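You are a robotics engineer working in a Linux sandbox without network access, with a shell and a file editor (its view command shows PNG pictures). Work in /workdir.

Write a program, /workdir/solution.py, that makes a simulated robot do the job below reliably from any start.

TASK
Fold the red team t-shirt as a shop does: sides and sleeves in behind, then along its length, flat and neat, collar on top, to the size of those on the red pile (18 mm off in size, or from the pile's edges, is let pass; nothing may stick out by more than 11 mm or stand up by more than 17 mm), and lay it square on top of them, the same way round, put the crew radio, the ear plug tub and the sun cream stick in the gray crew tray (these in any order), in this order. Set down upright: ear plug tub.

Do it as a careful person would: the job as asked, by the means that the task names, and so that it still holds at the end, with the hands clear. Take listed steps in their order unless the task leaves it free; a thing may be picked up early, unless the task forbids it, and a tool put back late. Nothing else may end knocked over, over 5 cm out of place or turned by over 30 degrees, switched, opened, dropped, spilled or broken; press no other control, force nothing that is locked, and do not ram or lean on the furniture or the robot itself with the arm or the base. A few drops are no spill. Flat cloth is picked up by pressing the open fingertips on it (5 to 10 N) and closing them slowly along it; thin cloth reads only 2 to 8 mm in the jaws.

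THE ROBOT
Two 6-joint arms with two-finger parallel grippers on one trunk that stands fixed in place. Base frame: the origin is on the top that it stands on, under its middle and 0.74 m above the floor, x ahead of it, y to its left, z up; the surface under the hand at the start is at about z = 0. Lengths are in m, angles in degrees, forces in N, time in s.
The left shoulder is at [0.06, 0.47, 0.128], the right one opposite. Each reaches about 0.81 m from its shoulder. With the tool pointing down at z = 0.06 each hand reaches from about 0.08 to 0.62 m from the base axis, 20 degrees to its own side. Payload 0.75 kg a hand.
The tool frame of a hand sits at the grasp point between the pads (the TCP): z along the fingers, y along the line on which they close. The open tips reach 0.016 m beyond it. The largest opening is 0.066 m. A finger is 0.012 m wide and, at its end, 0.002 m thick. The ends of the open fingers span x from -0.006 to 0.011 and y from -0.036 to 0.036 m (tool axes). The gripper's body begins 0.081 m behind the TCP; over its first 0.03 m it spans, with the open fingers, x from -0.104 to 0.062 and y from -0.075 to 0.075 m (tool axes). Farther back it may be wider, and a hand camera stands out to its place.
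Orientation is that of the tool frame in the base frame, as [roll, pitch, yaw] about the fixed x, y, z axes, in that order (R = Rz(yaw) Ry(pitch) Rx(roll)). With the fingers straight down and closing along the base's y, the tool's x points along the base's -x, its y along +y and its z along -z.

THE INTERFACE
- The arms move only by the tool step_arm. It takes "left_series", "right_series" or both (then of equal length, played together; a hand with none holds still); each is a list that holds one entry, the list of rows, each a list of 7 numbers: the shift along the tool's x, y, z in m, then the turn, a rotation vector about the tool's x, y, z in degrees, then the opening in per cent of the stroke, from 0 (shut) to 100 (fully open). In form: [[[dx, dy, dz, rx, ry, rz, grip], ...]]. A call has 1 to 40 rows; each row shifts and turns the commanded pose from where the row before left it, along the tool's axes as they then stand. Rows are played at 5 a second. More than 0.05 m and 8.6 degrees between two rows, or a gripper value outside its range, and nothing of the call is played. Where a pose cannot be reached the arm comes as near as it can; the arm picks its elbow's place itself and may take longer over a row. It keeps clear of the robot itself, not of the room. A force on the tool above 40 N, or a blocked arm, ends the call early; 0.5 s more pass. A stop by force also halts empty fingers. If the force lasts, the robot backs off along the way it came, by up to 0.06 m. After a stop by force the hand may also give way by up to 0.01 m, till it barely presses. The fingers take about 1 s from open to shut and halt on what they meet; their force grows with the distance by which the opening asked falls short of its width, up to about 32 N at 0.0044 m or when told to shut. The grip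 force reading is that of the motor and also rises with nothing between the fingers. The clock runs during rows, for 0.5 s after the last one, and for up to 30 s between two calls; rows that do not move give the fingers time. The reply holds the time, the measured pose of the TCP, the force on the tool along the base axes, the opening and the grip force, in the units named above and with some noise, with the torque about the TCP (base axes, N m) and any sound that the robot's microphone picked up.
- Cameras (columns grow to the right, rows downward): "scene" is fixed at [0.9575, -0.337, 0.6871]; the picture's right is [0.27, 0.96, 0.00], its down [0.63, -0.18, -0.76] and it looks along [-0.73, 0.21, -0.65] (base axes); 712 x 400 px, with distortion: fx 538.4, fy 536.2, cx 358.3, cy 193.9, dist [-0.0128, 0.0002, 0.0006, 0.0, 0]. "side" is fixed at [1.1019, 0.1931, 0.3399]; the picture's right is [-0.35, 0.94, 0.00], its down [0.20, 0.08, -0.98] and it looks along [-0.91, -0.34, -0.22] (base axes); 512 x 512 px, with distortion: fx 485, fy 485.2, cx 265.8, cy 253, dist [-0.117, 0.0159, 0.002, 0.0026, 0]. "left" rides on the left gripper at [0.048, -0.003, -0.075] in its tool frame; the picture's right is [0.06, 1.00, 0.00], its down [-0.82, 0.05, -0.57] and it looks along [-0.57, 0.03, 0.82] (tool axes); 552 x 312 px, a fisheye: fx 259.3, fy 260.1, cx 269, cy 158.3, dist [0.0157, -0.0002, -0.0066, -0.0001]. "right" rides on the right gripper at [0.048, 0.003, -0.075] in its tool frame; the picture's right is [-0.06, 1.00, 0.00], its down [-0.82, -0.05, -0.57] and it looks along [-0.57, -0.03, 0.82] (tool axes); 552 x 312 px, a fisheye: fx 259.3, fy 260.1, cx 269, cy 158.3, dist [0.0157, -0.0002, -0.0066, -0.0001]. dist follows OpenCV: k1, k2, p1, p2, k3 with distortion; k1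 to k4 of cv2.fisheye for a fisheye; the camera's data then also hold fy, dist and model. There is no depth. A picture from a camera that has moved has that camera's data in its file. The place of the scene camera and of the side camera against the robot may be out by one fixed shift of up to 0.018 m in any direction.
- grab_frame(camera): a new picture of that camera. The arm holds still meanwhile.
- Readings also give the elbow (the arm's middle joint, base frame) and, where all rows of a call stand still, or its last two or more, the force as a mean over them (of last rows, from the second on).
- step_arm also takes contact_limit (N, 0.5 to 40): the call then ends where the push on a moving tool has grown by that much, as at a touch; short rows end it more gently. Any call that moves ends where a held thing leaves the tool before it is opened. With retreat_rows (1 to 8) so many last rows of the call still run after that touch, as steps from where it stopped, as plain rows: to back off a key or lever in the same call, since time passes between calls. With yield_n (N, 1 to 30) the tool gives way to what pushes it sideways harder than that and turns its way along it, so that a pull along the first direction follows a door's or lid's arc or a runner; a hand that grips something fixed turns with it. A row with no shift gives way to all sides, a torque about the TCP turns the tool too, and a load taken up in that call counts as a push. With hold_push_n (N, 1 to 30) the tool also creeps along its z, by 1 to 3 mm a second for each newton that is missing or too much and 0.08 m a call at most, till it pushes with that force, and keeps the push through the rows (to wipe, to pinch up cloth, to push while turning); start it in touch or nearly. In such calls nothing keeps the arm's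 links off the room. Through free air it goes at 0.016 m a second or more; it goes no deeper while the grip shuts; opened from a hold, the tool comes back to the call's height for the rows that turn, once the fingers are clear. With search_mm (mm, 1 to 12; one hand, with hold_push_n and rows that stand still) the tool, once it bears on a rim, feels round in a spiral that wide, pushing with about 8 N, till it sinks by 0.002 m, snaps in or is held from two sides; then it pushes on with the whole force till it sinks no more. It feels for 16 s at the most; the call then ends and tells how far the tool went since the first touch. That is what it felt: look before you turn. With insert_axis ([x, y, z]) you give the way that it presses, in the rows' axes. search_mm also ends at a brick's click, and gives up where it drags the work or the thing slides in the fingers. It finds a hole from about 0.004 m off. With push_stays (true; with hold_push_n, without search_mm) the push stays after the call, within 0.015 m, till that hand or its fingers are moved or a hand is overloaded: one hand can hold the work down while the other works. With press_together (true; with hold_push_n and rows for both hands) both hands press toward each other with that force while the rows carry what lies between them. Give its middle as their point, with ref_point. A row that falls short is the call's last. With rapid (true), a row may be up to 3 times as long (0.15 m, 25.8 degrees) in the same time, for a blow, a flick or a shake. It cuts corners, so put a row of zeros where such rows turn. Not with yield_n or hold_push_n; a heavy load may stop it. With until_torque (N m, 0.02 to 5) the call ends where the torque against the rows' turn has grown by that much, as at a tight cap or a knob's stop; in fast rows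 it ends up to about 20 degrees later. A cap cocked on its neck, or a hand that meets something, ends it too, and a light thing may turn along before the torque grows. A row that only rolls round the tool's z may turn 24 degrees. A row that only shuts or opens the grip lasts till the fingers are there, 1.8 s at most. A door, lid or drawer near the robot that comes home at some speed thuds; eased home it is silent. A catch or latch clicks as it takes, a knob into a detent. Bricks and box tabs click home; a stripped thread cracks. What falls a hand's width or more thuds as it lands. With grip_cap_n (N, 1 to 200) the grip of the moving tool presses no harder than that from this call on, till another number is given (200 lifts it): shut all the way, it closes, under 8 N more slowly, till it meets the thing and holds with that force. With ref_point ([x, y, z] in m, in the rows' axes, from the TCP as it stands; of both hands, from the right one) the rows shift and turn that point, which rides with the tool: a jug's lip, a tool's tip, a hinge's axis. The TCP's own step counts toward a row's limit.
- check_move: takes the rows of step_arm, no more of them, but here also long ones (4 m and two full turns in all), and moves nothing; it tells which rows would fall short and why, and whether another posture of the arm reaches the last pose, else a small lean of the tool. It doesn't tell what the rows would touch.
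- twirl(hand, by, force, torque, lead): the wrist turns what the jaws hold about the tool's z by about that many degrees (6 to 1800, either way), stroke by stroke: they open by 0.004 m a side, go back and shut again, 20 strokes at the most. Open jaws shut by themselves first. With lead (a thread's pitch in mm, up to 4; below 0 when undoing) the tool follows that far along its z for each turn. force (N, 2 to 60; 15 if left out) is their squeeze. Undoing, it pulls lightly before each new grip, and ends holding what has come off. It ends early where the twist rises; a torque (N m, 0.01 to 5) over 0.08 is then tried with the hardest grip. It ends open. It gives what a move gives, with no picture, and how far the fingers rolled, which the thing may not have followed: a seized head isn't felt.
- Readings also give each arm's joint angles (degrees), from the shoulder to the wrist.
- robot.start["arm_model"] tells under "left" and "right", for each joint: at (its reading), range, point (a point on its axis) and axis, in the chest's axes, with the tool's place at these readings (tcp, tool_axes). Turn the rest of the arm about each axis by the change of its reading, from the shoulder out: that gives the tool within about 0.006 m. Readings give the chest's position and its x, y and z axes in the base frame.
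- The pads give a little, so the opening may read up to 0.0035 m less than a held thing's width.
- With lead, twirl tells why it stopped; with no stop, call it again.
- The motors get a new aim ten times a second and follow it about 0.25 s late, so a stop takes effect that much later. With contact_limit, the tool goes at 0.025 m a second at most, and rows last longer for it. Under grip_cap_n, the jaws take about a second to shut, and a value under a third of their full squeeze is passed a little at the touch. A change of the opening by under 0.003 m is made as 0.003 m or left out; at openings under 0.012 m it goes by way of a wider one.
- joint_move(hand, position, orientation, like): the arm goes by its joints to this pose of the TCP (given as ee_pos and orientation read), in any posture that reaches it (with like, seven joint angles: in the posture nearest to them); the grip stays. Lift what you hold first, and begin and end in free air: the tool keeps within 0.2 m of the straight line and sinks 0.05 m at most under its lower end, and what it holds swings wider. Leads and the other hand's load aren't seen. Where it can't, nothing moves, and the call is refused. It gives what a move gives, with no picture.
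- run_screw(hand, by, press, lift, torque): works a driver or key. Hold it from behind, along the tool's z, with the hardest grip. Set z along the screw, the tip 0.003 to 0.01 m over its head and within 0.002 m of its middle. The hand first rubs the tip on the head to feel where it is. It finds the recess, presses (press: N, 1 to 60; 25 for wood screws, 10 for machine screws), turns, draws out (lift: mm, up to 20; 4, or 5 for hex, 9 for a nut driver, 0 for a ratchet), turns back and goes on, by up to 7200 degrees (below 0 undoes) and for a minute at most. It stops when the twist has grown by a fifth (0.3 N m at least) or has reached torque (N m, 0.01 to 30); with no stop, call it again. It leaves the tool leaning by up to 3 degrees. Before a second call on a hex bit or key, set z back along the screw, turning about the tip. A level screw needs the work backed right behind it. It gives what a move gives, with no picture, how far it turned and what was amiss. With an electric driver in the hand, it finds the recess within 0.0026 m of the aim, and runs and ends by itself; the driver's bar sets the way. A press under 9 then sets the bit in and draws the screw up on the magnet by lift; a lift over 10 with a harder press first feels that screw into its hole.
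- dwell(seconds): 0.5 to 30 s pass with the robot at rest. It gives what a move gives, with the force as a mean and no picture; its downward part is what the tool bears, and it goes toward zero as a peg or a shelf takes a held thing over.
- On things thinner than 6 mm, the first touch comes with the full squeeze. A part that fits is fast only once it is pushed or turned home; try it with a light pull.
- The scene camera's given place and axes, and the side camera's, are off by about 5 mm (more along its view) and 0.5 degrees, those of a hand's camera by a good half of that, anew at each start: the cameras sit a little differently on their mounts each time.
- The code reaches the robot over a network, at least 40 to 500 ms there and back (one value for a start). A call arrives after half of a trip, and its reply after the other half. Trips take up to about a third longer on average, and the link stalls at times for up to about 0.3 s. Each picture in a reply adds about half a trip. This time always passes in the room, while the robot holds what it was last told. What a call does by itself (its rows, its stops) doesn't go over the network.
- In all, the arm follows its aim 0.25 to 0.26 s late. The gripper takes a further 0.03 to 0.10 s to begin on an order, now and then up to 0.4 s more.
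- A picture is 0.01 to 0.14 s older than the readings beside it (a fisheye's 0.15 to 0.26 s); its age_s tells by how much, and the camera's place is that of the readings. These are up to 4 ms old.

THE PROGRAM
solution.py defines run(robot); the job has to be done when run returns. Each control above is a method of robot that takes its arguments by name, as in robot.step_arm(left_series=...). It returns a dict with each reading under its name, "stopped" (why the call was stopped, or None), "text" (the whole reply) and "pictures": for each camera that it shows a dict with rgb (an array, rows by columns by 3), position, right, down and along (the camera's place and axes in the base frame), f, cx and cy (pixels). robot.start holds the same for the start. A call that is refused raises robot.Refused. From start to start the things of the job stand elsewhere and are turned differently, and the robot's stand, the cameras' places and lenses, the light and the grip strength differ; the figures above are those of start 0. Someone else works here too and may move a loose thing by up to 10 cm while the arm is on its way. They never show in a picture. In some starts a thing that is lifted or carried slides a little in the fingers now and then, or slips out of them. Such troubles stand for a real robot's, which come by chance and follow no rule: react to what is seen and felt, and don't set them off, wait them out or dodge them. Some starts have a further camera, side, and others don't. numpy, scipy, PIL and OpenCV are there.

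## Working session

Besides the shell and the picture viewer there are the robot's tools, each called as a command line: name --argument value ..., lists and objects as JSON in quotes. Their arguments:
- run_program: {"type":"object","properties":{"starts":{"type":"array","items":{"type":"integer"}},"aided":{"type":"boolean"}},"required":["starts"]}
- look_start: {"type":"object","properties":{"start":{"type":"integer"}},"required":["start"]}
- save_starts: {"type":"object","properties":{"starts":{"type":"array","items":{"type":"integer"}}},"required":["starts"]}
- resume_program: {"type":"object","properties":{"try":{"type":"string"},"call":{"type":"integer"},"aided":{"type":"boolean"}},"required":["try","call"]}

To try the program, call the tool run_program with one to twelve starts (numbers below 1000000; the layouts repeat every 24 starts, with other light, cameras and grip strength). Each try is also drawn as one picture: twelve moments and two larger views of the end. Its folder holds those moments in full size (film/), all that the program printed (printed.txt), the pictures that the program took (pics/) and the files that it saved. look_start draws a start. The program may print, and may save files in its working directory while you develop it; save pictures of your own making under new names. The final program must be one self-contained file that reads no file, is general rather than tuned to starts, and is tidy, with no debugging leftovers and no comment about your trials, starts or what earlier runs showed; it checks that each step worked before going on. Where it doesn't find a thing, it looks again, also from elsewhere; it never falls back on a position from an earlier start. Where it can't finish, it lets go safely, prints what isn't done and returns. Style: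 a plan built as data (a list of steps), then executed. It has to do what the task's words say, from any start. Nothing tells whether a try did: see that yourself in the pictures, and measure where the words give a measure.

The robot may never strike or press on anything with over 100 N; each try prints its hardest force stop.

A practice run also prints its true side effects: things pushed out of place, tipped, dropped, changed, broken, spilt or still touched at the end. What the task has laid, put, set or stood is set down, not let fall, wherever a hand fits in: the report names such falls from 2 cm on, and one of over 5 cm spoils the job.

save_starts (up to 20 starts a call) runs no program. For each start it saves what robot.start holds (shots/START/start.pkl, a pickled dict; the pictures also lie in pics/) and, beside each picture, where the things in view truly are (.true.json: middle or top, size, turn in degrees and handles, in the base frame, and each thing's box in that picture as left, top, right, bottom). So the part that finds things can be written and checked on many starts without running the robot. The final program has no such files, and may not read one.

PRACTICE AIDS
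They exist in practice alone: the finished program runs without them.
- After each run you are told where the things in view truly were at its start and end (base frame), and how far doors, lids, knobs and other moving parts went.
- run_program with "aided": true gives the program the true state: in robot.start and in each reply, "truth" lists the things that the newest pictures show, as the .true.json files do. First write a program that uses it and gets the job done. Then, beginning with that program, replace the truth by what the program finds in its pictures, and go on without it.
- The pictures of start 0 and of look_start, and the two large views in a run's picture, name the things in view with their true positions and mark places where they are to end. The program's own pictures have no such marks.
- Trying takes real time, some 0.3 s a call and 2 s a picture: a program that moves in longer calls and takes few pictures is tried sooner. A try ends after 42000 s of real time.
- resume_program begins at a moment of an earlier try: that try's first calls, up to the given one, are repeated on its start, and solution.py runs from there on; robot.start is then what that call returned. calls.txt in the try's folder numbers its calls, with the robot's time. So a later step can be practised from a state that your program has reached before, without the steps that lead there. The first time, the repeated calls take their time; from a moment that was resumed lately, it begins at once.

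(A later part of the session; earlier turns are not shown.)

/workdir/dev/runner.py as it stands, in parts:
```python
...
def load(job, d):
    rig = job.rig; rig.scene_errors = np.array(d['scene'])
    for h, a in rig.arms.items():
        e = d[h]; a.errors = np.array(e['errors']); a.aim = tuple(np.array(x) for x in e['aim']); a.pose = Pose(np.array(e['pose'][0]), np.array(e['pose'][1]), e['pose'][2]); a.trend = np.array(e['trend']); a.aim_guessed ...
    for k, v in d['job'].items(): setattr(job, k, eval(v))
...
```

View /workdir/view/a.png

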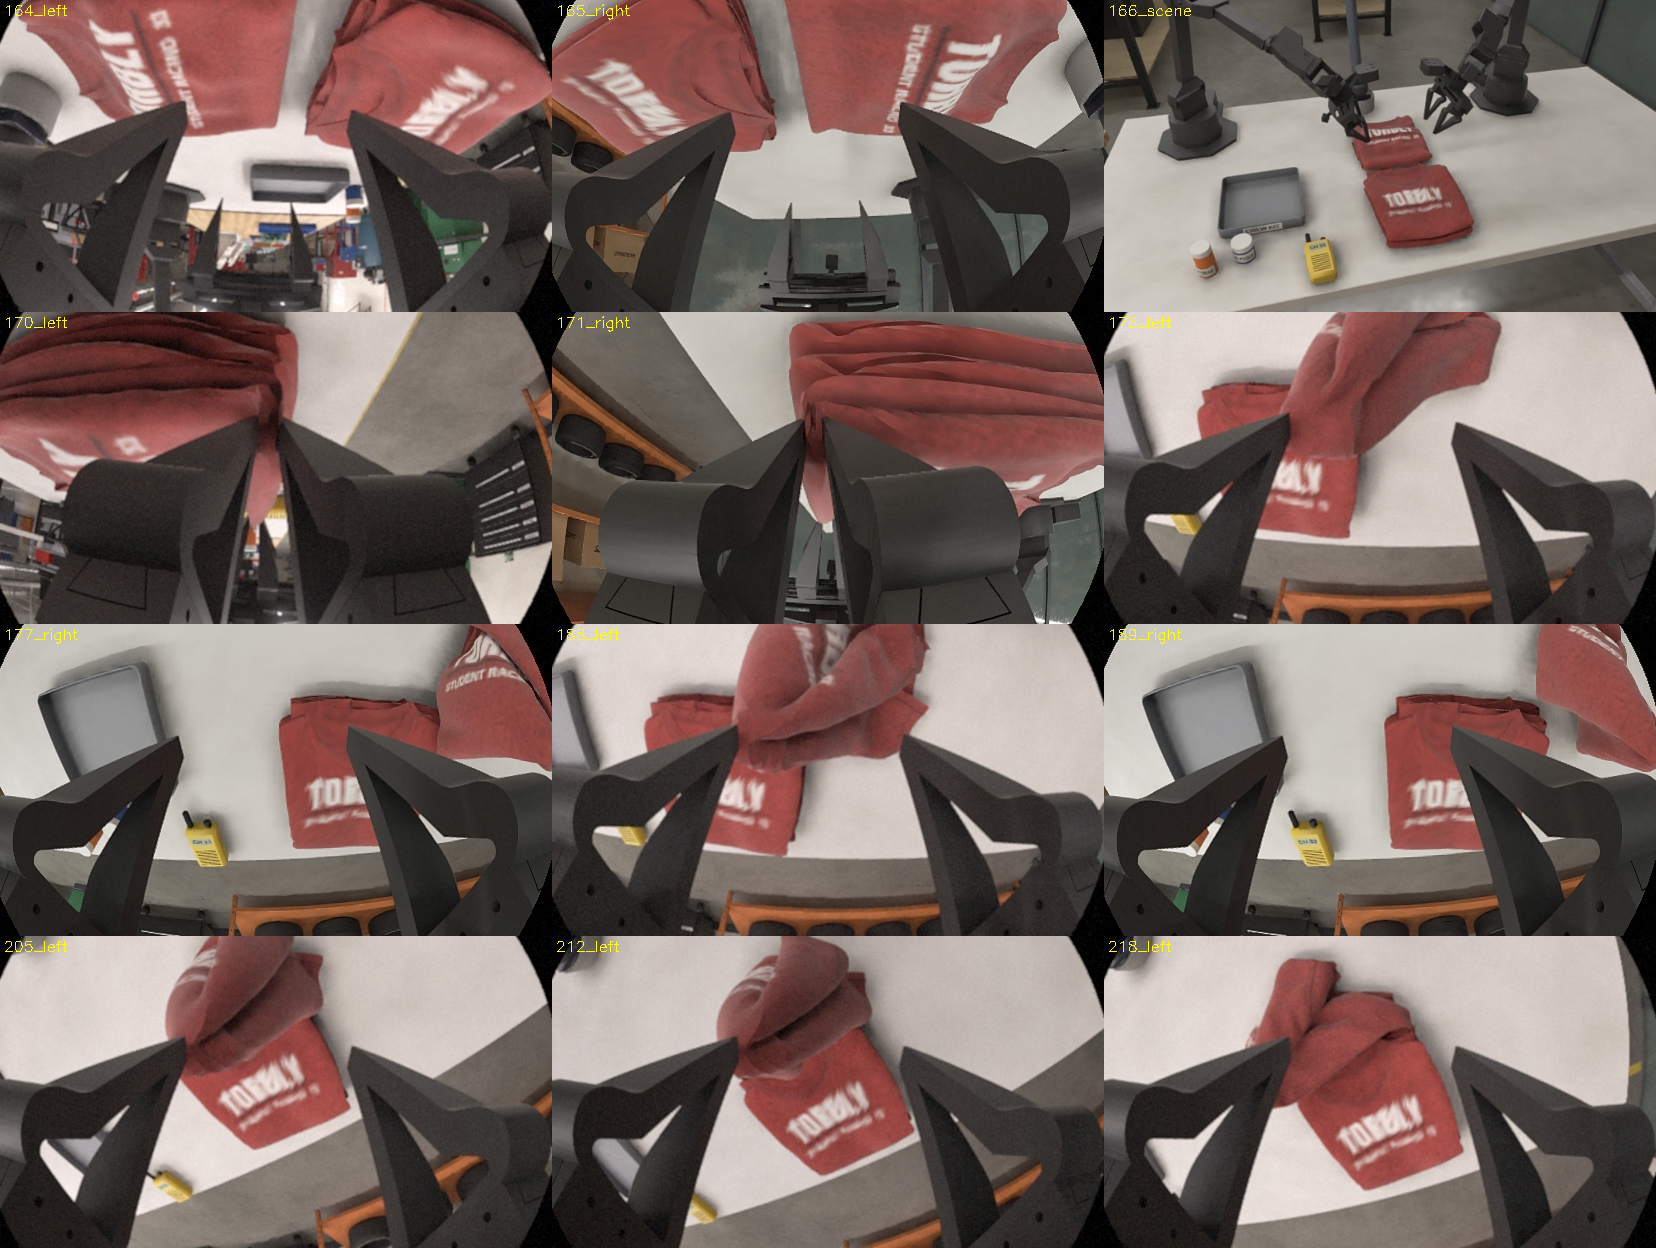

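```bash
cd /workdir; export OMP_NUM_THREADS=1; python3 dev/so.py 155; python3 dev/zn.py 155; python3 dev/px.py 155; head -3 dev/so.py dev/px.py dev/zn.py; for d in runs/155_*; do echo $d $(ls $d/pics/*_right.png | wc -l); done
```

```text
155/648 size 247x210 fill 0.91 beyond median edge: near,far,left,right [5, 1, 7, 8]
155/649 size 250x217 fill 0.90 beyond median edge: near,far,left,right [6, 3, 7, 5]
155/650 size 252x218 fill 0.92 beyond median edge: near,far,left,right [5, 3, 3, 11]
155/651 size 257x227 fill 0.89 beyond median edge: near,far,left,right [5, 5, 10, 9]
155/652 size 254x223 fill 0.90 beyond median edge: near,far,left,right [5, 5, 6, 6]
155/653 size 251x211 fill 0.90 beyond median edge: near,far,left,right [9, 2, 5, 11]
155/654 size 248x230 fill 0.88 beyond median edge: near,far,left,right [6, 4, 10, 12]
155/655 size 250x216 fill 0.90 beyond median edge: near,far,left,right [7, 0, 7, 8]
155/656 size 249x212 fill 0.92 beyond median edge: near,far,left,right [9, 1, 6, 4]
155/657 size 327x222 fill 0.78 beyond median edge: near,far,left,right [0, 16, 16, 26]
155/658 size 254x216 fill 0.88 beyond median edge: near,far,left,right [8, 5, 9, 9]
155/659 size 250x221 fill 0.88 beyond median edge: near,far,left,right [9, 2, 11, 10]
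124_start180 [4.3, 3.3] [5.3, 3.7] [5.0, 5.1] [-109   14] [[-116, -61], [-120, 45]] 0.072
106_start218 [3.4, 5.2] [3.9, 4.4] [3.1, 6.8] [-108  -18] [[-102, -60], [-112, 34]] 0.071
106_start155 [4.7, 7.1] [4.0, 7.1] [3.4, 6.5] [-107   -9] [[-112, -52], [-118, 31]] 0.074
106_start190 [4.0, 3.3] [4.6, 4.0] [6.9, 5.3] [-107   -1] [[-129, -49], [-120, 42]] 0.073
086_start212 [6.7, 4.8] [5.6, 4.1] [3.7, 4.1] [-103    7] [[-123, -49], [-128, 34]] 0.075
106_start146 [4.6, 6.7] [4.1, 6.7] [4.1, 7.3] [-107    2] [[-108, -48], [-111, 50]] 0.072
124_start221 [3.4, 6.2] [4.2, 6.2] [4.3, 6.4] [-102   12] [[-105, -71], [-111, 39]] 0.069
124_start186 [6.1, 5.4] [5.0, 4.3] [6.5, 5.0] [-99  36] [[-117, -44], [-113, 56]] 0.07
086_start211 [3.6, 4.8] [4.4, 6.0] [5.4, 5.4] [-104    9] [[-115, -49], [-107, 47]] 0.076
123_start221 [7.0, 3.8] [7.0, 4.5] [6.2, 6.4] [-92   6] [[-116, -48], [-106, 48]] 0.072
112_start221 [6.6, 5.3] [6.6, 4.6] [4.8, 4.2] [-103    8] [[-119, -57], [-111, 41]] 0.071
123_start156 [4.3, 4.6] [4.6, 5.5] [4.8, 6.2] [-107   -4] [[-117, -62], [-119, 54]] 0.07
106_start181 [5.4, 4.3] [4.7, 5.0] [4.3, 6.3] [-105   -4] [[-111, -39], [-101, 51]] 0.07
106_start223 [4.1, 6.8] [4.8, 6.8] [4.8, 5.8] [-161  -25] [[-161, -64], [-175, 15]] 0.073
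112_start223 [4.8, 4.8] [5.8, 4.8] [5.1, 5.4] [-108   -5] [[-108, -51], [-112, 45]] 0.068
112_start195 [6.1, 4.4] [6.1, 4.9] [5.1, 6.8] [-98  12] [[-116, -53], [-116, 38]] 0.073
112_start218 [6.5, 4.7] [5.5, 4.9] [7.3, 7.5] [-109   21] [[-110, -43], [-112, 60]] 0.07
106_start156 [4.1, 4.8] [5.0, 5.8] [6.0, 5.5] [-156    4] [[-170, -44], [-172, 32]] 0.072
112_start190 [4.3, 7.6] [5.0, 7.6] [6.6, 6.3] [-94  17] [[-112, -26], [-101, 63]] 0.069
123_start190 [4.0, 5.9] [5.0, 6.6] [4.6, 5.9] [-102   -2] [[-116, -43], [-115, 44]] 0.071
124_start178 [6.5, 4.3] [6.5, 5.0] [5.2, 3.5] [-101   14] [[-133, -41], [-139, 24]] 0.071
086_start213 [4.1, 4.7] [5.1, 5.5] [3.3, 4.0] [-114  -20] [[-123, -77], [-133, 68]] 0.076
086_start214 [5.4, 6.1] [5.1, 6.1] [6.1, 5.4] [-103   -7] [[-116, -45], [-116, 36]] 0.072
112_start146 [4.6, 7.0] [5.1, 7.0] [5.1, 7.3] [-111   -9] [[-123, -44], [-111, 34]] 0.07
112_start171 [4.2, 6.6] [5.1, 6.6] [7.0, 6.0] [-170   -6] [[-166, -29], [-174, 54]] 0.068
123_start281 [6.3, 6.3] [6.5, 5.1] [4.4, 3.8] [-106   -2] [[-120, -22], [-115, 41]] 0.07
123_start218 [4.7, 6.0] [5.5, 5.2] [4.9, 6.2] [-119    6] [[-125, -51], [-114, 35]] 0.072
086_start204 [6.5, 7.8] [5.3, 6.7] [6.3, 6.7] [-99   3] [[-103, -37], [-104, 30]] 0.071
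086_start205 [6.1, 7.6] [5.3, 7.6] [5.3, 4.9] [-103   -9] [[-108, -50], [-107, 39]] 0.071
086_start215 [4.7, 4.7] [5.3, 5.3] [4.7, 4.3] [-102   15] [[-113, -32], [-106, 77]] 0.076
106_start171 [6.9, 4.5] [6.9, 5.3] [5.1, 5.1] [-130   -4] [[-133, -58], [-138, 32]] 0.071
112_start156 [6.0, 4.3] [6.0, 5.3] [6.2, 6.5] [-100   14] [[-114, -39], [-109, 44]] 0.071
124_start187 [5.9, 7.3] [5.3, 7.3] [5.9, 6.3] [-94  16] [[-112, -36], [-112, 45]] 0.07
124_start205 [4.6, 8.0] [5.3, 8.0] [6.1, 7.6] [-107   -7] [[-104, -71], [-115, 25]] 0.072
086_start209 [6.6, 4.8] [6.1, 5.4] [6.4, 4.2] [-100   -3] [[-119, -48], [-106, 48]] 0.074
112_start181 [5.0, 4.7] [5.8, 5.4] [4.3, 5.9] [-103   14] [[-108, -26], [-110, 42]] 0.071
123_start146 [7.0, 5.9] [6.5, 5.4] [6.7, 7.3] [-102   15] [[-112, -49], [-111, 41]] 0.073
123_start223 [7.1, 4.4] [6.5, 5.4] [5.8, 6.5] [-103    8] [[-116, -22], [-111, 42]] 0.07
086_start208 [4.6, 6.9] [5.5, 6.9] [5.9, 6.3] [-107  -20] [[-122, -39], [-113, 43]] 0.072
112_start179 [6.7, 4.7] [6.0, 5.5] [3.0, 6.5] [-103   22] [[-107, -44], [-115, 52]] 0.072
124_start208 [4.6, 4.6] [5.5, 5.7] [4.0, 5.7] [-102    4] [[-120, -48], [-117, 37]] 0.07
106_start133 [7.2, 6.1] [6.6, 5.6] [4.8, 3.4] [-177   -2] [[-190, -46], [-190, 27]] 0.072
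106_start160 [4.9, 6.9] [5.7, 6.9] [6.7, 5.7] [-110   -3] [[-113, -18], [-109, 47]] 0.077
106_start179 [4.7, 7.5] [5.7, 7.7] [4.3, 6.3] [-103   -7] [[-117, -37], [-113, 37]] 0.07
124_start213 [4.5, 6.9] [5.7, 6.9] [4.8, 6.8] [-99  10] [[-114, -61], [-116, 32]] 0.069
123_start195 [5.1, 7.5] [5.8, 7.5] [5.3, 6.1] [-104   -1] [[-120, -27], [-116, 32]] 0.072
123_start278 [5.6, 5.3] [5.9, 6.2] [4.2, 4.8] [-109   20] [[-132, -67], [-132, 7]] 0.071
086_start207 [6.7, 6.7] [6.0, 6.7] [6.0, 4.1] [-105   -2] [[-128, -53], [-134, 65]] 0.071
124_start179 [6.5, 7.7] [6.0, 7.7] [4.3, 6.0] [-104    0] [[-113, -32], [-120, 36]] 0.071
106_start195 [6.1, 7.0] [6.1, 7.0] [6.3, 6.8] [-105   -6] [[-114, -25], [-111, 26]] 0.072
123_start133 [6.4, 7.0] [6.1, 7.0] [4.8, 6.7] [-107   -3] [[-111, -40], [-113, 38]] 0.072
123_start171 [6.5, 6.1] [6.6, 6.1] [5.3, 3.2] [-108   -4] [[-130, -34], [-123, 46]] 0.075
112_start160 [6.4, 6.6] [6.2, 6.9] [5.7, 5.7] [-98  17] [[-121, -32], [-111, 65]] 0.072
124_start278 [6.2, 7.3] [6.2, 6.2] [6.4, 6.7] [-110   -9] [[-129, -55], [-123, 27]] 0.07
086_start210 [6.5, 6.7] [6.5, 6.3] [3.4, 6.5] [-105   21] [[-114, -15], [-119, 28]] 0.073
123_start160 [6.9, 6.9] [6.4, 7.0] [2.0, 6.0] [-103  -18] [[-123, -46], [-127, 33]] 0.072
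112_start155 [6.5, 7.7] [6.5, 8.1] [1.9, 6.8] [-103    1] [[-114, -57], [-113, 38]] 0.071
086_start206 [7.7, 6.7] [6.7, 6.7] [5.3, 5.3] [-108   23] [[-113, -22], [-116, 20]] 0.073
124_start207 [6.7, 7.4] [6.7, 7.4] [5.3, 6.9] [-103   19] [[-116, -45], [-122, 24]] 0.071
124_start171 [6.7, 7.0] [7.0, 7.0] [5.3, 5.8] [-104  -12] [[-118, -38], [-117, 33]] 0.071
/workdir/runs/155_start648 NameError("name 'stages' is not defined")
/workdir/runs/155_start649 NameError("name 'stages' is not defined")
==> dev/so.py <==
# so.py run: outline of the finished stack from the looks during the return (median of several views): size and stick-out per side
import sys; sys.path.insert(0,'/workdir/dev')
from rp import *

==> dev/px.py <==
import sys; sys.path.insert(0,'/workdir/dev')
from pw import *
from multiprocessing import Pool

==> dev/zn.py <==
# zn.py run starts... : enlarged ortho of the whole stack from the two looks straight above its near corners (pile frame), 10 mm ticks
import sys; sys.path.insert(0,'/workdir/dev')
from rp import *
runs/155_start648 46
runs/155_start649 42
runs/155_start650 46
runs/155_start651 41
runs/155_start652 41
runs/155_start653 42
runs/155_start654 41
runs/155_start655 43
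runs/155_start656 42
runs/155_start657 45
runs/155_start658 46
runs/155_start659 42
Traceback (most recent call last):
  File "/workdir/dev/px.py", line 39, in <module>
    f='/workdir/dev/px.pkl'; A=pickle.load(open(f,'rb')) if os.path.exists(f) else {}; A.update({r['name']:r for r in R}); pickle.dump(A,open(f,'wb'))
                                                            ^^
NameError: name 'os' is not defined. Did you mean: 'o'? Or did you forget to import 'os'?
```

View /workdir/view/a.png

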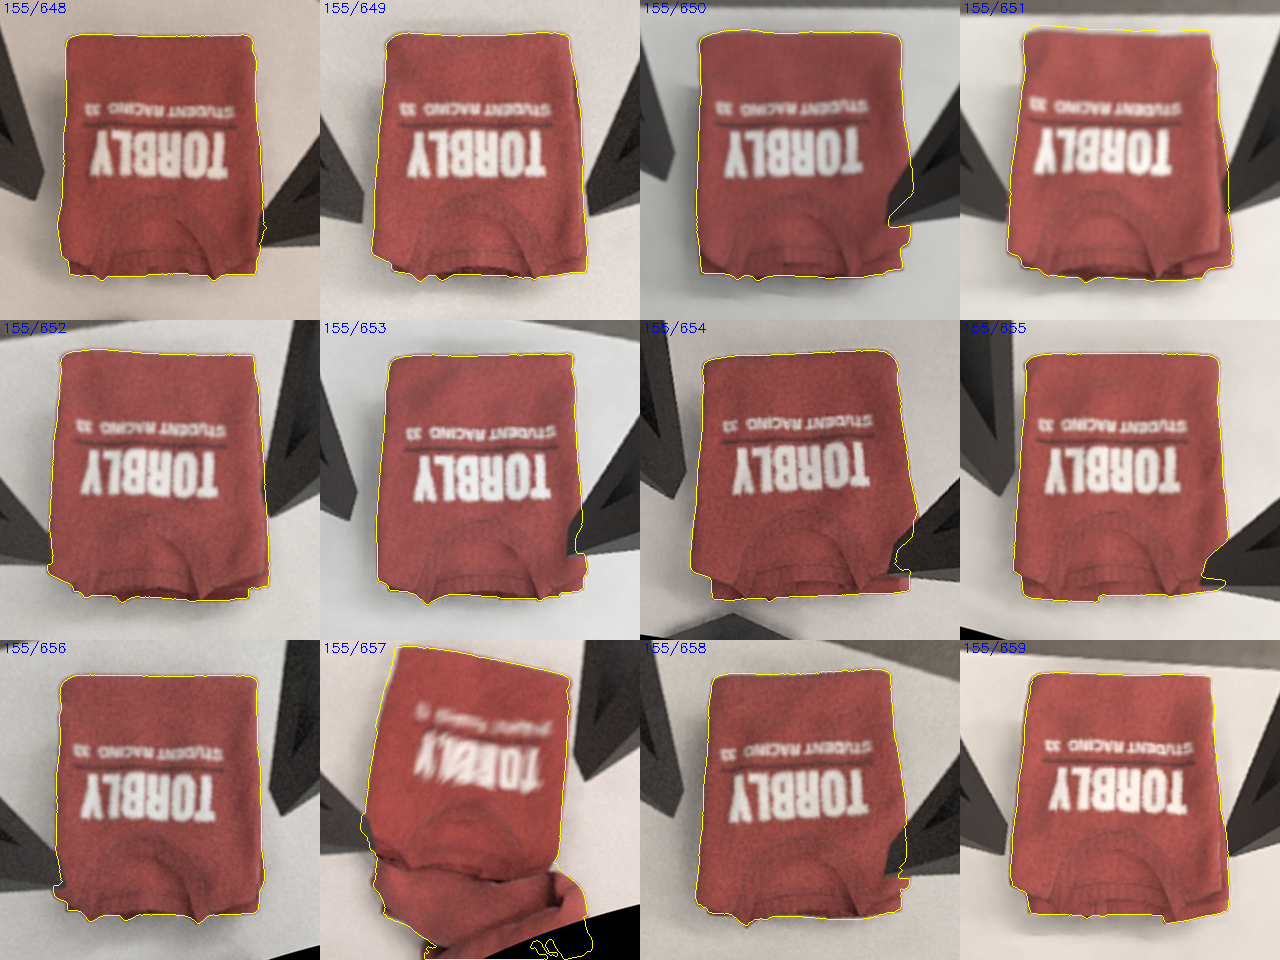

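View /workdir/view/zn.png

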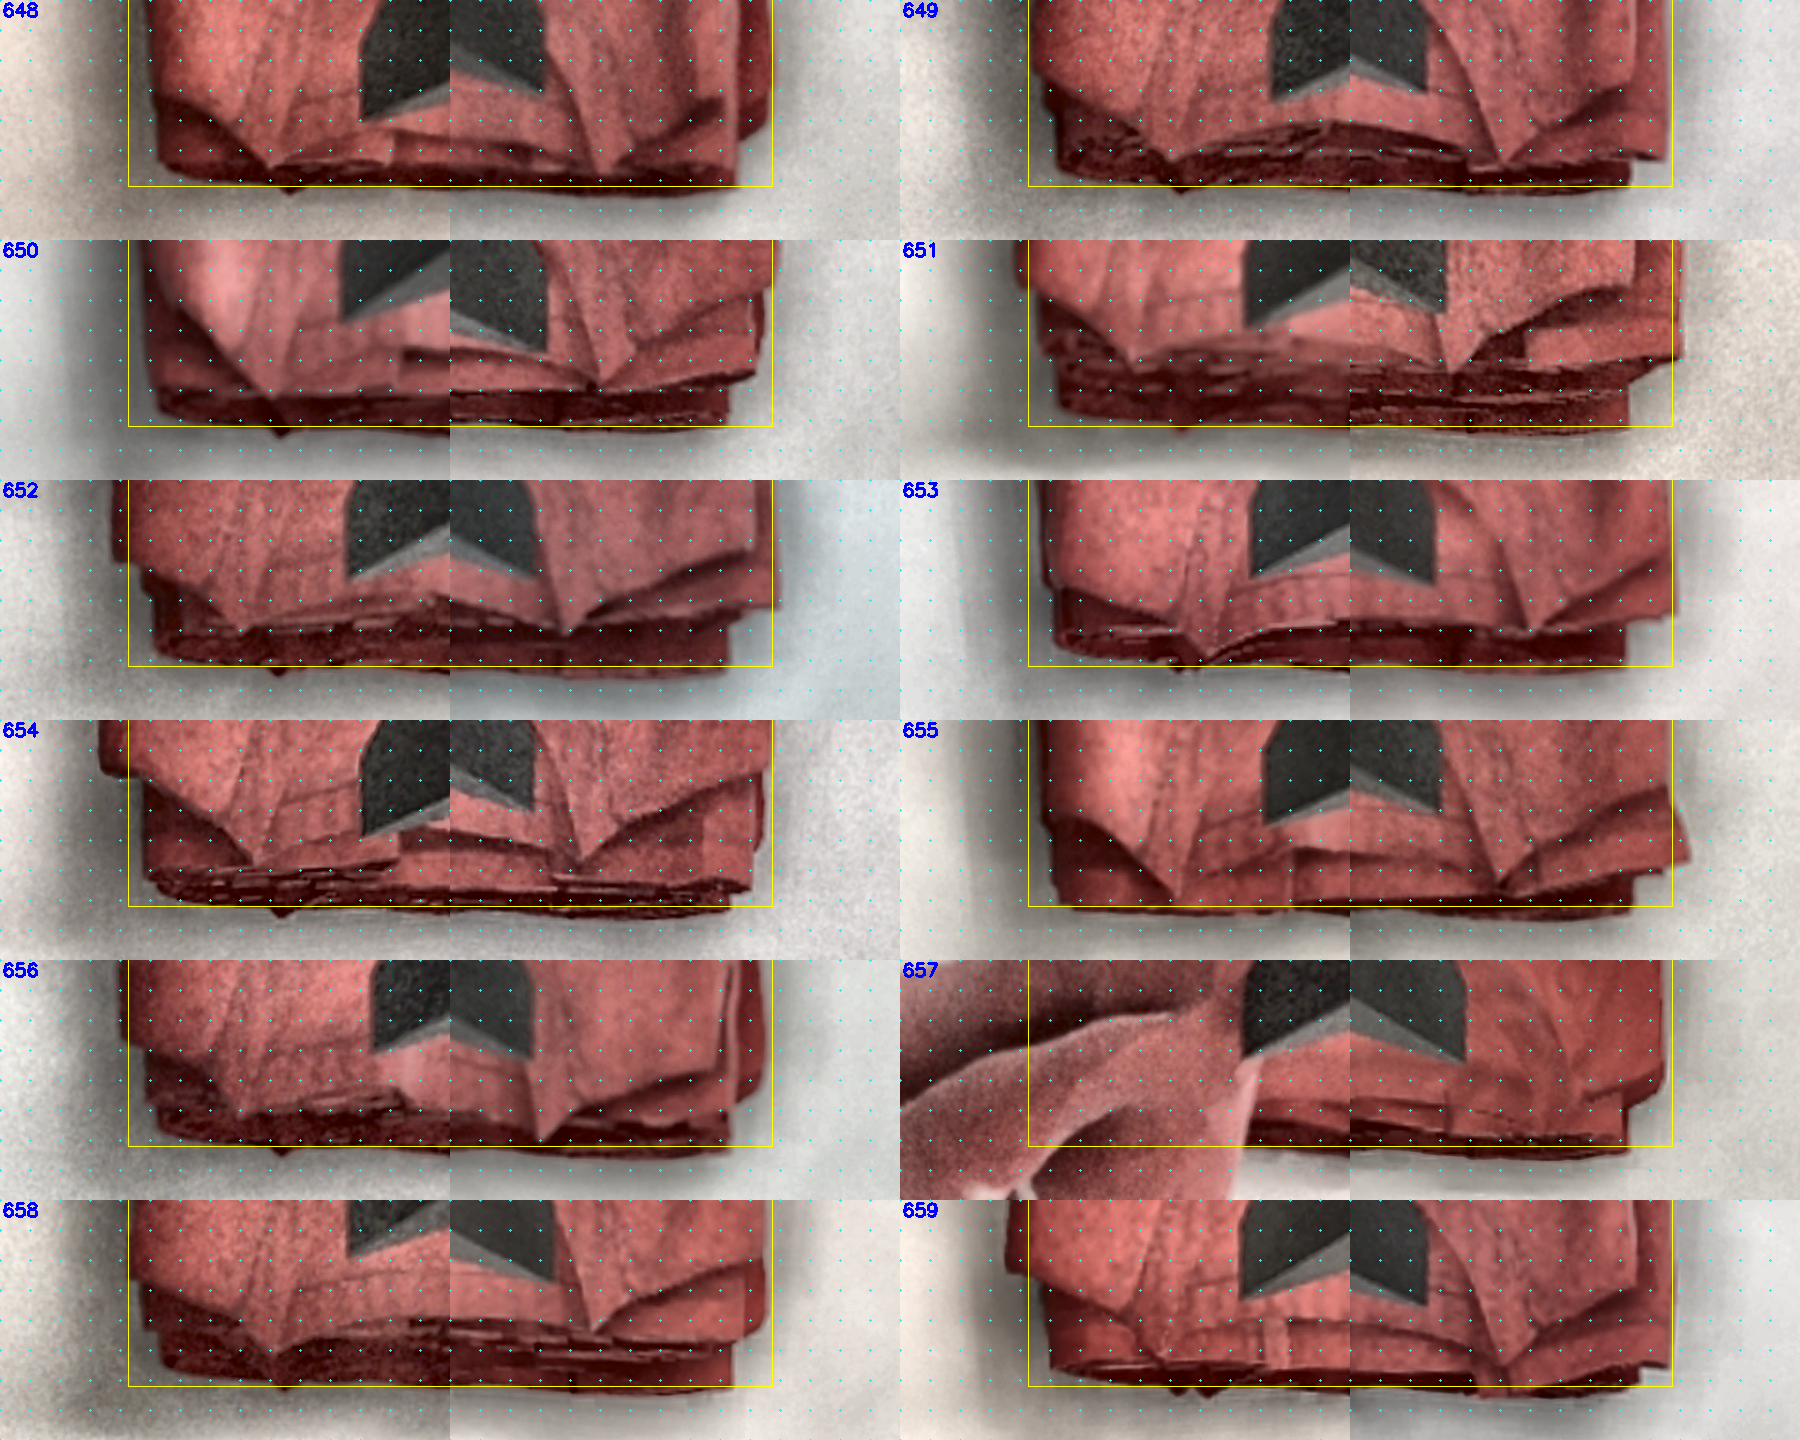

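```bash
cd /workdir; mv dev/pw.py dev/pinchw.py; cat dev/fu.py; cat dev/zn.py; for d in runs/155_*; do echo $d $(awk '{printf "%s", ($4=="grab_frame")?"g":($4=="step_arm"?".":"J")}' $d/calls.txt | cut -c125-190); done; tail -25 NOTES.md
```

```text
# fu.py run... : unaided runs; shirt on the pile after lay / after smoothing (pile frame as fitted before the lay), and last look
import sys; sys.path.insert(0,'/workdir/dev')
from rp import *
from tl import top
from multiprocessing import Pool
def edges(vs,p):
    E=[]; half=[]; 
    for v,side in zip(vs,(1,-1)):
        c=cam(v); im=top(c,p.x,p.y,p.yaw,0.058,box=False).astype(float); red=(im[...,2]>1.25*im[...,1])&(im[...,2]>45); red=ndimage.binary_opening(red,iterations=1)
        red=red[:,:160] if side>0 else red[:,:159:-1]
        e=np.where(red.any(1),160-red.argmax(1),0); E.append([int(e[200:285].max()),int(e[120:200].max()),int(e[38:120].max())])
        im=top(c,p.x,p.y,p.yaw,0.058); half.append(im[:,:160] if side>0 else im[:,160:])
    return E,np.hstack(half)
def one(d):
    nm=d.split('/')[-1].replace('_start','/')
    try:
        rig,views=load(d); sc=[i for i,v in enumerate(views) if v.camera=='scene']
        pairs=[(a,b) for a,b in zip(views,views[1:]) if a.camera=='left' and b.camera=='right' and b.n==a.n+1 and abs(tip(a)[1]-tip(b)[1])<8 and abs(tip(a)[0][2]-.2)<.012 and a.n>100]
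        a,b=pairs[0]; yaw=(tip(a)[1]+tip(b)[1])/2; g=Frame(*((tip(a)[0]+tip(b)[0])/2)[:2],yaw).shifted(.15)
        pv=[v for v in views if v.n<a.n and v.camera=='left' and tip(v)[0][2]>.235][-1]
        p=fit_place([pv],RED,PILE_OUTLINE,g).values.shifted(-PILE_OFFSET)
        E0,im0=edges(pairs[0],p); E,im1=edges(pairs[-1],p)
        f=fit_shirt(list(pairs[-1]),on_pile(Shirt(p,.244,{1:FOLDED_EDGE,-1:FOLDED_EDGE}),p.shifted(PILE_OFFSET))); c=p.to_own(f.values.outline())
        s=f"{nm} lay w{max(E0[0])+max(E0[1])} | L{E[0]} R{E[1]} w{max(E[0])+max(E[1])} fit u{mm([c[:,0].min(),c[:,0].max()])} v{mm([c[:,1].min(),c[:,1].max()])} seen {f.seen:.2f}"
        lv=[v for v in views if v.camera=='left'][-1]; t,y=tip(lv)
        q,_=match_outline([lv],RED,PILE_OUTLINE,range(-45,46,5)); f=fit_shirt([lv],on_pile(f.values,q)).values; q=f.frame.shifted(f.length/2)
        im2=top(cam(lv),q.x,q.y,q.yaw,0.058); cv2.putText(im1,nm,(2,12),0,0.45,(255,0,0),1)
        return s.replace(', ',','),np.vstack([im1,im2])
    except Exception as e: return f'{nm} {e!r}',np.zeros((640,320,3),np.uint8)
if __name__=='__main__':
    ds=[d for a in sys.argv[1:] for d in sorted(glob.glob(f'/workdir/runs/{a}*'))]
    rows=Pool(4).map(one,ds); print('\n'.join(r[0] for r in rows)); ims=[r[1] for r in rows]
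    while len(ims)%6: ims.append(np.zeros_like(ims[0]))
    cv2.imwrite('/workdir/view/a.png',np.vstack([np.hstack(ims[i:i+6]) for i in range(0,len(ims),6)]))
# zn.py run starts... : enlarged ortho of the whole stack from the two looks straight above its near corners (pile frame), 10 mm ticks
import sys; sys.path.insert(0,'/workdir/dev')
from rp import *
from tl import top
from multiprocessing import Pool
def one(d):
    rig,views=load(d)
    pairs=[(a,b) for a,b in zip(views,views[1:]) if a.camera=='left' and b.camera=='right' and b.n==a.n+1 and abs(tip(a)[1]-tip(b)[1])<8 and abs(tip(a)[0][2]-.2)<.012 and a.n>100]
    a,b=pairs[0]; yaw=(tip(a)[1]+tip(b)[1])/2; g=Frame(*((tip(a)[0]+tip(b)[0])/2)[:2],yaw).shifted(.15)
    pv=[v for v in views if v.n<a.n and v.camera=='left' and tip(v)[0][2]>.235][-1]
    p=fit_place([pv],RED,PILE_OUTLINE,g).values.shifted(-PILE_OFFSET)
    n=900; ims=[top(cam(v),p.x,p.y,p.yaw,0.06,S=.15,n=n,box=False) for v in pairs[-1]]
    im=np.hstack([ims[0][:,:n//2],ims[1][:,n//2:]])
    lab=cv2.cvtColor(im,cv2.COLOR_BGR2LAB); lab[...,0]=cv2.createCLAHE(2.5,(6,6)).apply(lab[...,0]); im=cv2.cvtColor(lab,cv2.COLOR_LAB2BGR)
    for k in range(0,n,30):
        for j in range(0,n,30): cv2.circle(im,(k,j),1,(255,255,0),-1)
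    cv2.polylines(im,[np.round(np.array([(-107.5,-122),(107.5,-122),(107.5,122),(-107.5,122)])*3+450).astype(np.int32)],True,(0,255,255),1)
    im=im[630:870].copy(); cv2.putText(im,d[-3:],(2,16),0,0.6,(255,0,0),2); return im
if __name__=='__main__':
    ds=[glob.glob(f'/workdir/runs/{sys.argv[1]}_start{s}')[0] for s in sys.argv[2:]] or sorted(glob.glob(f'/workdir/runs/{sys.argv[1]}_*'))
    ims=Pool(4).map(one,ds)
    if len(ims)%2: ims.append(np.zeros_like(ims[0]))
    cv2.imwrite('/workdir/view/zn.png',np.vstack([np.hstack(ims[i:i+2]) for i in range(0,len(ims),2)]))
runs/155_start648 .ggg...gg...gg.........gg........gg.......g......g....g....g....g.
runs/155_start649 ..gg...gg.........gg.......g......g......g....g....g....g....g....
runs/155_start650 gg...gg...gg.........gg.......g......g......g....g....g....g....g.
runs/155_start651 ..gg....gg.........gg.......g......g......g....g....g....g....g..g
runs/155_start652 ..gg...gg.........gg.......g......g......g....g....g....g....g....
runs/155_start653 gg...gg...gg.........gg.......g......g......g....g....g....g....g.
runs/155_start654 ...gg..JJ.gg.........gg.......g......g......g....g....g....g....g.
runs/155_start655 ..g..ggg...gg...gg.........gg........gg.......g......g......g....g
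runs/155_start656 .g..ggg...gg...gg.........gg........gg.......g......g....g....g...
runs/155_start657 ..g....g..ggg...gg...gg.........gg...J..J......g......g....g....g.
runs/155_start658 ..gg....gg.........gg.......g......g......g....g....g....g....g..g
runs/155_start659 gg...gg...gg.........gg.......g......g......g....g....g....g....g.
```

```bash
cd /workdir; python3 - <<'E'
import numpy as np
D={648:([.342,.554],[.244,.473],[.224,.511],[.239,.505],[.343,.547,118],[.336,.545]),
649:([.38,.49],[.256,.435],[.265,.491],[.266,.489],[.368,.489,94],[.365,.485]),
650:([.419,.404],[.291,.358],[.293,.421],[.306,.412],[.403,.406,92],[.402,.406]),
651:([.424,.483],[.3,.421],[.306,.508],[.311,.499],[.413,.481,91],[.403,.478]),
652:([.405,.491],[.277,.458],[.289,.514],[.293,.522],[.387,.49,82],[.388,.495]),
653:([.395,.476],[.28,.418],[.276,.473],[.28,.455],[.384,.477,100],[.381,.471]),
654:([.327,.504],[.238,.407],[.215,.459],[.227,.461],[.318,.496,119],[.317,.495]),
655:([.382,.472],[.289,.37],[.252,.441],[.277,.437],[.373,.468,113],[.372,.469]),
656:([.369,.475],[.24,.469],[.261,.521],[.262,.52],[.359,.476,76],[.356,.481]),
658:([.405,.487],[.3,.416],[.284,.466],[.294,.455],[.403,.484,106],[.391,.475]),
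659:([.427,.507],[.299,.443],[.301,.523],[.32,.502],[.418,.5,95],[.415,.494])}
for k,(m,h1,h2,n,s,lo) in D.items():
    a=np.radians(s[2]-90); A=np.array([[np.cos(a),np.sin(a)],[-np.sin(a),np.cos(a)]]); f=lambda p:np.round(A@(np.array(p)-s[:2])*1e3).astype(int).tolist()
    print(k,'mid',f(m),'hem',f(h1),f(h2),'neck',f(n),'lower slab',f(lo))
E
grep -h "TRUE" runs/124_start205/log.txt | tail -8; python3 - <<'E'
import pickle
V=pickle.load(open('/workdir/runs/154_start577/smooth.pkl','rb'))
for t in V[-1]['truth']:
    if 'shirt' in t['name']: print(t)
E
grep -n "def sample" -A12 src/30_vision.py; grep -n "def mask" -A16 src/30_vision.py; grep -n "^RED" -B1 -A3 src/*.py; grep -n "def look_from" -A22 src/*.py
```

```text
648 mid [2, 7] hem [-122, -19] [-122, 24] neck [-112, 12] lower slab [-7, 2]
649 mid [12, 0] hem [-115, -46] [-103, 9] neck [-102, 7] lower slab [-3, -4]
650 mid [16, -3] hem [-114, -44] [-109, 19] neck [-97, 9] lower slab [-1, 0]
651 mid [11, 2] hem [-114, -58] [-107, 29] neck [-102, 20] lower slab [-10, -3]
652 mid [18, 3] hem [-104, -47] [-100, 10] neck [-98, 19] lower slab [0, 5]
653 mid [11, -3] hem [-113, -40] [-107, 15] neck [-106, -4] lower slab [-4, -5]
654 mid [12, 3] hem [-113, -39] [-108, 18] neck [-97, 14] lower slab [-1, 0]
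655 mid [10, 0] hem [-116, -57] [-122, 22] neck [-100, 9] lower slab [-1, 1]
656 mid [10, 1] hem [-114, -36] [-106, 20] neck [-105, 19] lower slab [-4, 4]
658 mid [3, 2] hem [-118, -37] [-119, 15] neck [-113, 2] lower slab [-14, -5]
659 mid [10, 6] hem [-124, -46] [-115, 33] neck [-97, 11] lower slab [-4, -6]
   TRUE folded team t-shirt [479, 33, 10] 88.0 0
   TRUE shirt corners [[602, 128, 54], [368, 131, 39], [378, -86, 41], [607, -65, 53]] own [[371, -35, 51], [369, 62, 51], [448, -33, 54], [457, 84, 51]] neck [374, 29, 49] top 0.072
   TRUE crew radio [547, -202, 15] 97.0 0
   TRUE ear plug tub [565, -281, 23] 67.0 0
   TRUE sun cream stick [557, -417, 35] 105.0 0
   TRUE gray crew tray [385, -350, 15] 90.0 0
   TRUE folded team t-shirt [481, 27, 31] 85.0 0
   TRUE folded team t-shirt [479, 33, 10] 88.0 0
{'name': 'red team t-shirt', 'centre': [0.492, 0.034, 0.052], 'corners': [[0.376, 0.134, 0.04], [0.365, -0.056, 0.043], [0.601, -0.064, 0.054], [0.608, 0.12, 0.049]], 'top_z': 0.069, 'own_corners': [[0.367, 0.017, 0.055], [0.367, 0.058, 0.054], [0.442, -0.024, 0.055], [0.461, 0.094, 0.051]], 'lies_open': 0.27, 'neck': [0.38, 0.044, 0.053]}
{'name': 'folded team t-shirt', 'centre': [0.483, 0.035, 0.031], 'size': [0.215, 0.244, 0.021], 'yaw': 88.0, 'tilt': 0, 'foot_top_z': [0.021, 0.041]}
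{'name': 'folded team t-shirt', 'centre': [0.482, 0.038, 0.01], 'size': [0.215, 0.244, 0.021], 'yaw': 87.0, 'tilt': 0, 'foot_top_z': [-0.002, 0.022]}
77:    def sample(self, image, points):
78-        """Values of an image of this view at points of the base frame; 0 outside it."""
79-        pixels = self.pixels(points).astype(np.float32)
80-        return cv2.remap(image.astype(np.float32), pixels[..., 0], pixels[..., 1], cv2.INTER_LINEAR)
81-
82-    def pale(self):
83-        return (self.hsv[..., 1] < 0.2) & (self.hsv[..., 2] > 0.45)
84-
85-    def mask(self, colour):
86-        """Where the picture has this colour, with what the colour encloses."""
87-        hue, saturation, value = np.moveaxis(self.hsv, -1, 0)
88-        inside = np.abs((hue - colour.hue + 180) % 360 - 180) < colour.hue_spread
89-        for level, (low, high) in ((saturation, colour.saturation), (value, colour.value)):
85:    def mask(self, colour):
86-        """Where the picture has this colour, with what the colour encloses."""
87-        hue, saturation, value = np.moveaxis(self.hsv, -1, 0)
88-        inside = np.abs((hue - colour.hue + 180) % 360 - 180) < colour.hue_spread
89-        for level, (low, high) in ((saturation, colour.saturation), (value, colour.value)):
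90-            inside &= (low <= level) & (level <= high)
91-        return ndimage.binary_fill_holes(ndimage.binary_opening(inside))
92-
93-    def edge(self, colour):
94-        """Pixels, to a fraction, where a colour ends against something paler, and their outward ways."""
95-        mask = self.mask(colour)
96-        contours = cv2.findContours(mask.astype(np.uint8), cv2.RETR_EXTERNAL, cv2.CHAIN_APPROX_NONE)[0]
97-        pixels = np.vstack([np.zeros((0, 2), int)] + [c[:, 0] for c in contours if len(c) > 30])
98-        slope = np.gradient(cv2.GaussianBlur(mask.astype(np.float32), (0, 0), 2.0))
99-        outward = -unit(np.stack(slope[::-1], -1)[pixels[:, 1], pixels[:, 0]])
100-        steps = np.arange(-5, 6.01, 0.25)
101-        across = pixels[:, None] + steps[:, None] * outward[:, None]
src/30_vision.py-3-Colour = namedtuple("Colour", "hue hue_spread saturation value dark_channel contrast")
src/30_vision.py:4:RED = Colour(-3, 13, (0.36, 1), (0.15, 2), 1, 1.25)
src/30_vision.py-5-ORANGE = Colour(18, 7, (0.5, 1), (0.25, 2), 2, 1.7)
src/30_vision.py-6-YELLOW = Colour(49, 10, (0.45, 1), (0.3, 2), 2, 1.3)
src/30_vision.py-7-BLUE = Colour(225, 25, (0.33, 1), (0.16, 2), 0, 1.7)
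src/30_vision.py:111:def look_from(rig, poses):
src/30_vision.py-112-    """Bring the hands to these poses and take a picture with each."""
src/30_vision.py-113-    rig.move({hand: [pose] for hand, pose in poses.items()}, speed=TRAVEL, rest=2)
src/30_vision.py-114-    return [rig.look(hand) for hand in poses]
src/30_vision.py-115-
src/30_vision.py-116-
src/30_vision.py-117-# ---------------------------------------------------------------- outlines
src/30_vision.py-118-# An outline has one row for each corner, clockwise as seen from above:
src/30_vision.py-119-# its place, and the lowest and highest level at which the thing is that wide.
src/30_vision.py-120-
src/30_vision.py-121-Fit = namedtuple("Fit", "values misfit seen")
src/30_vision.py-122-
src/30_vision.py-123-
src/30_vision.py-124-def prism(corners, low, high):
src/30_vision.py-125-    return np.c_[corners, np.broadcast_to([low, high], (len(corners), 2))]
src/30_vision.py-126-
src/30_vision.py-127-
src/30_vision.py-128-def placed(outline, frame):
src/30_vision.py-129-    return np.c_[frame.to_table(outline[:, :2]), outline[:, 2:]]
src/30_vision.py-130-
src/30_vision.py-131-
src/30_vision.py-132-def match_outline(views, colour, outline, yaws, taken=()):
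src/30_vision.py-133-    """The rough place of a large thing and how well it matches there, 1 at best.
```

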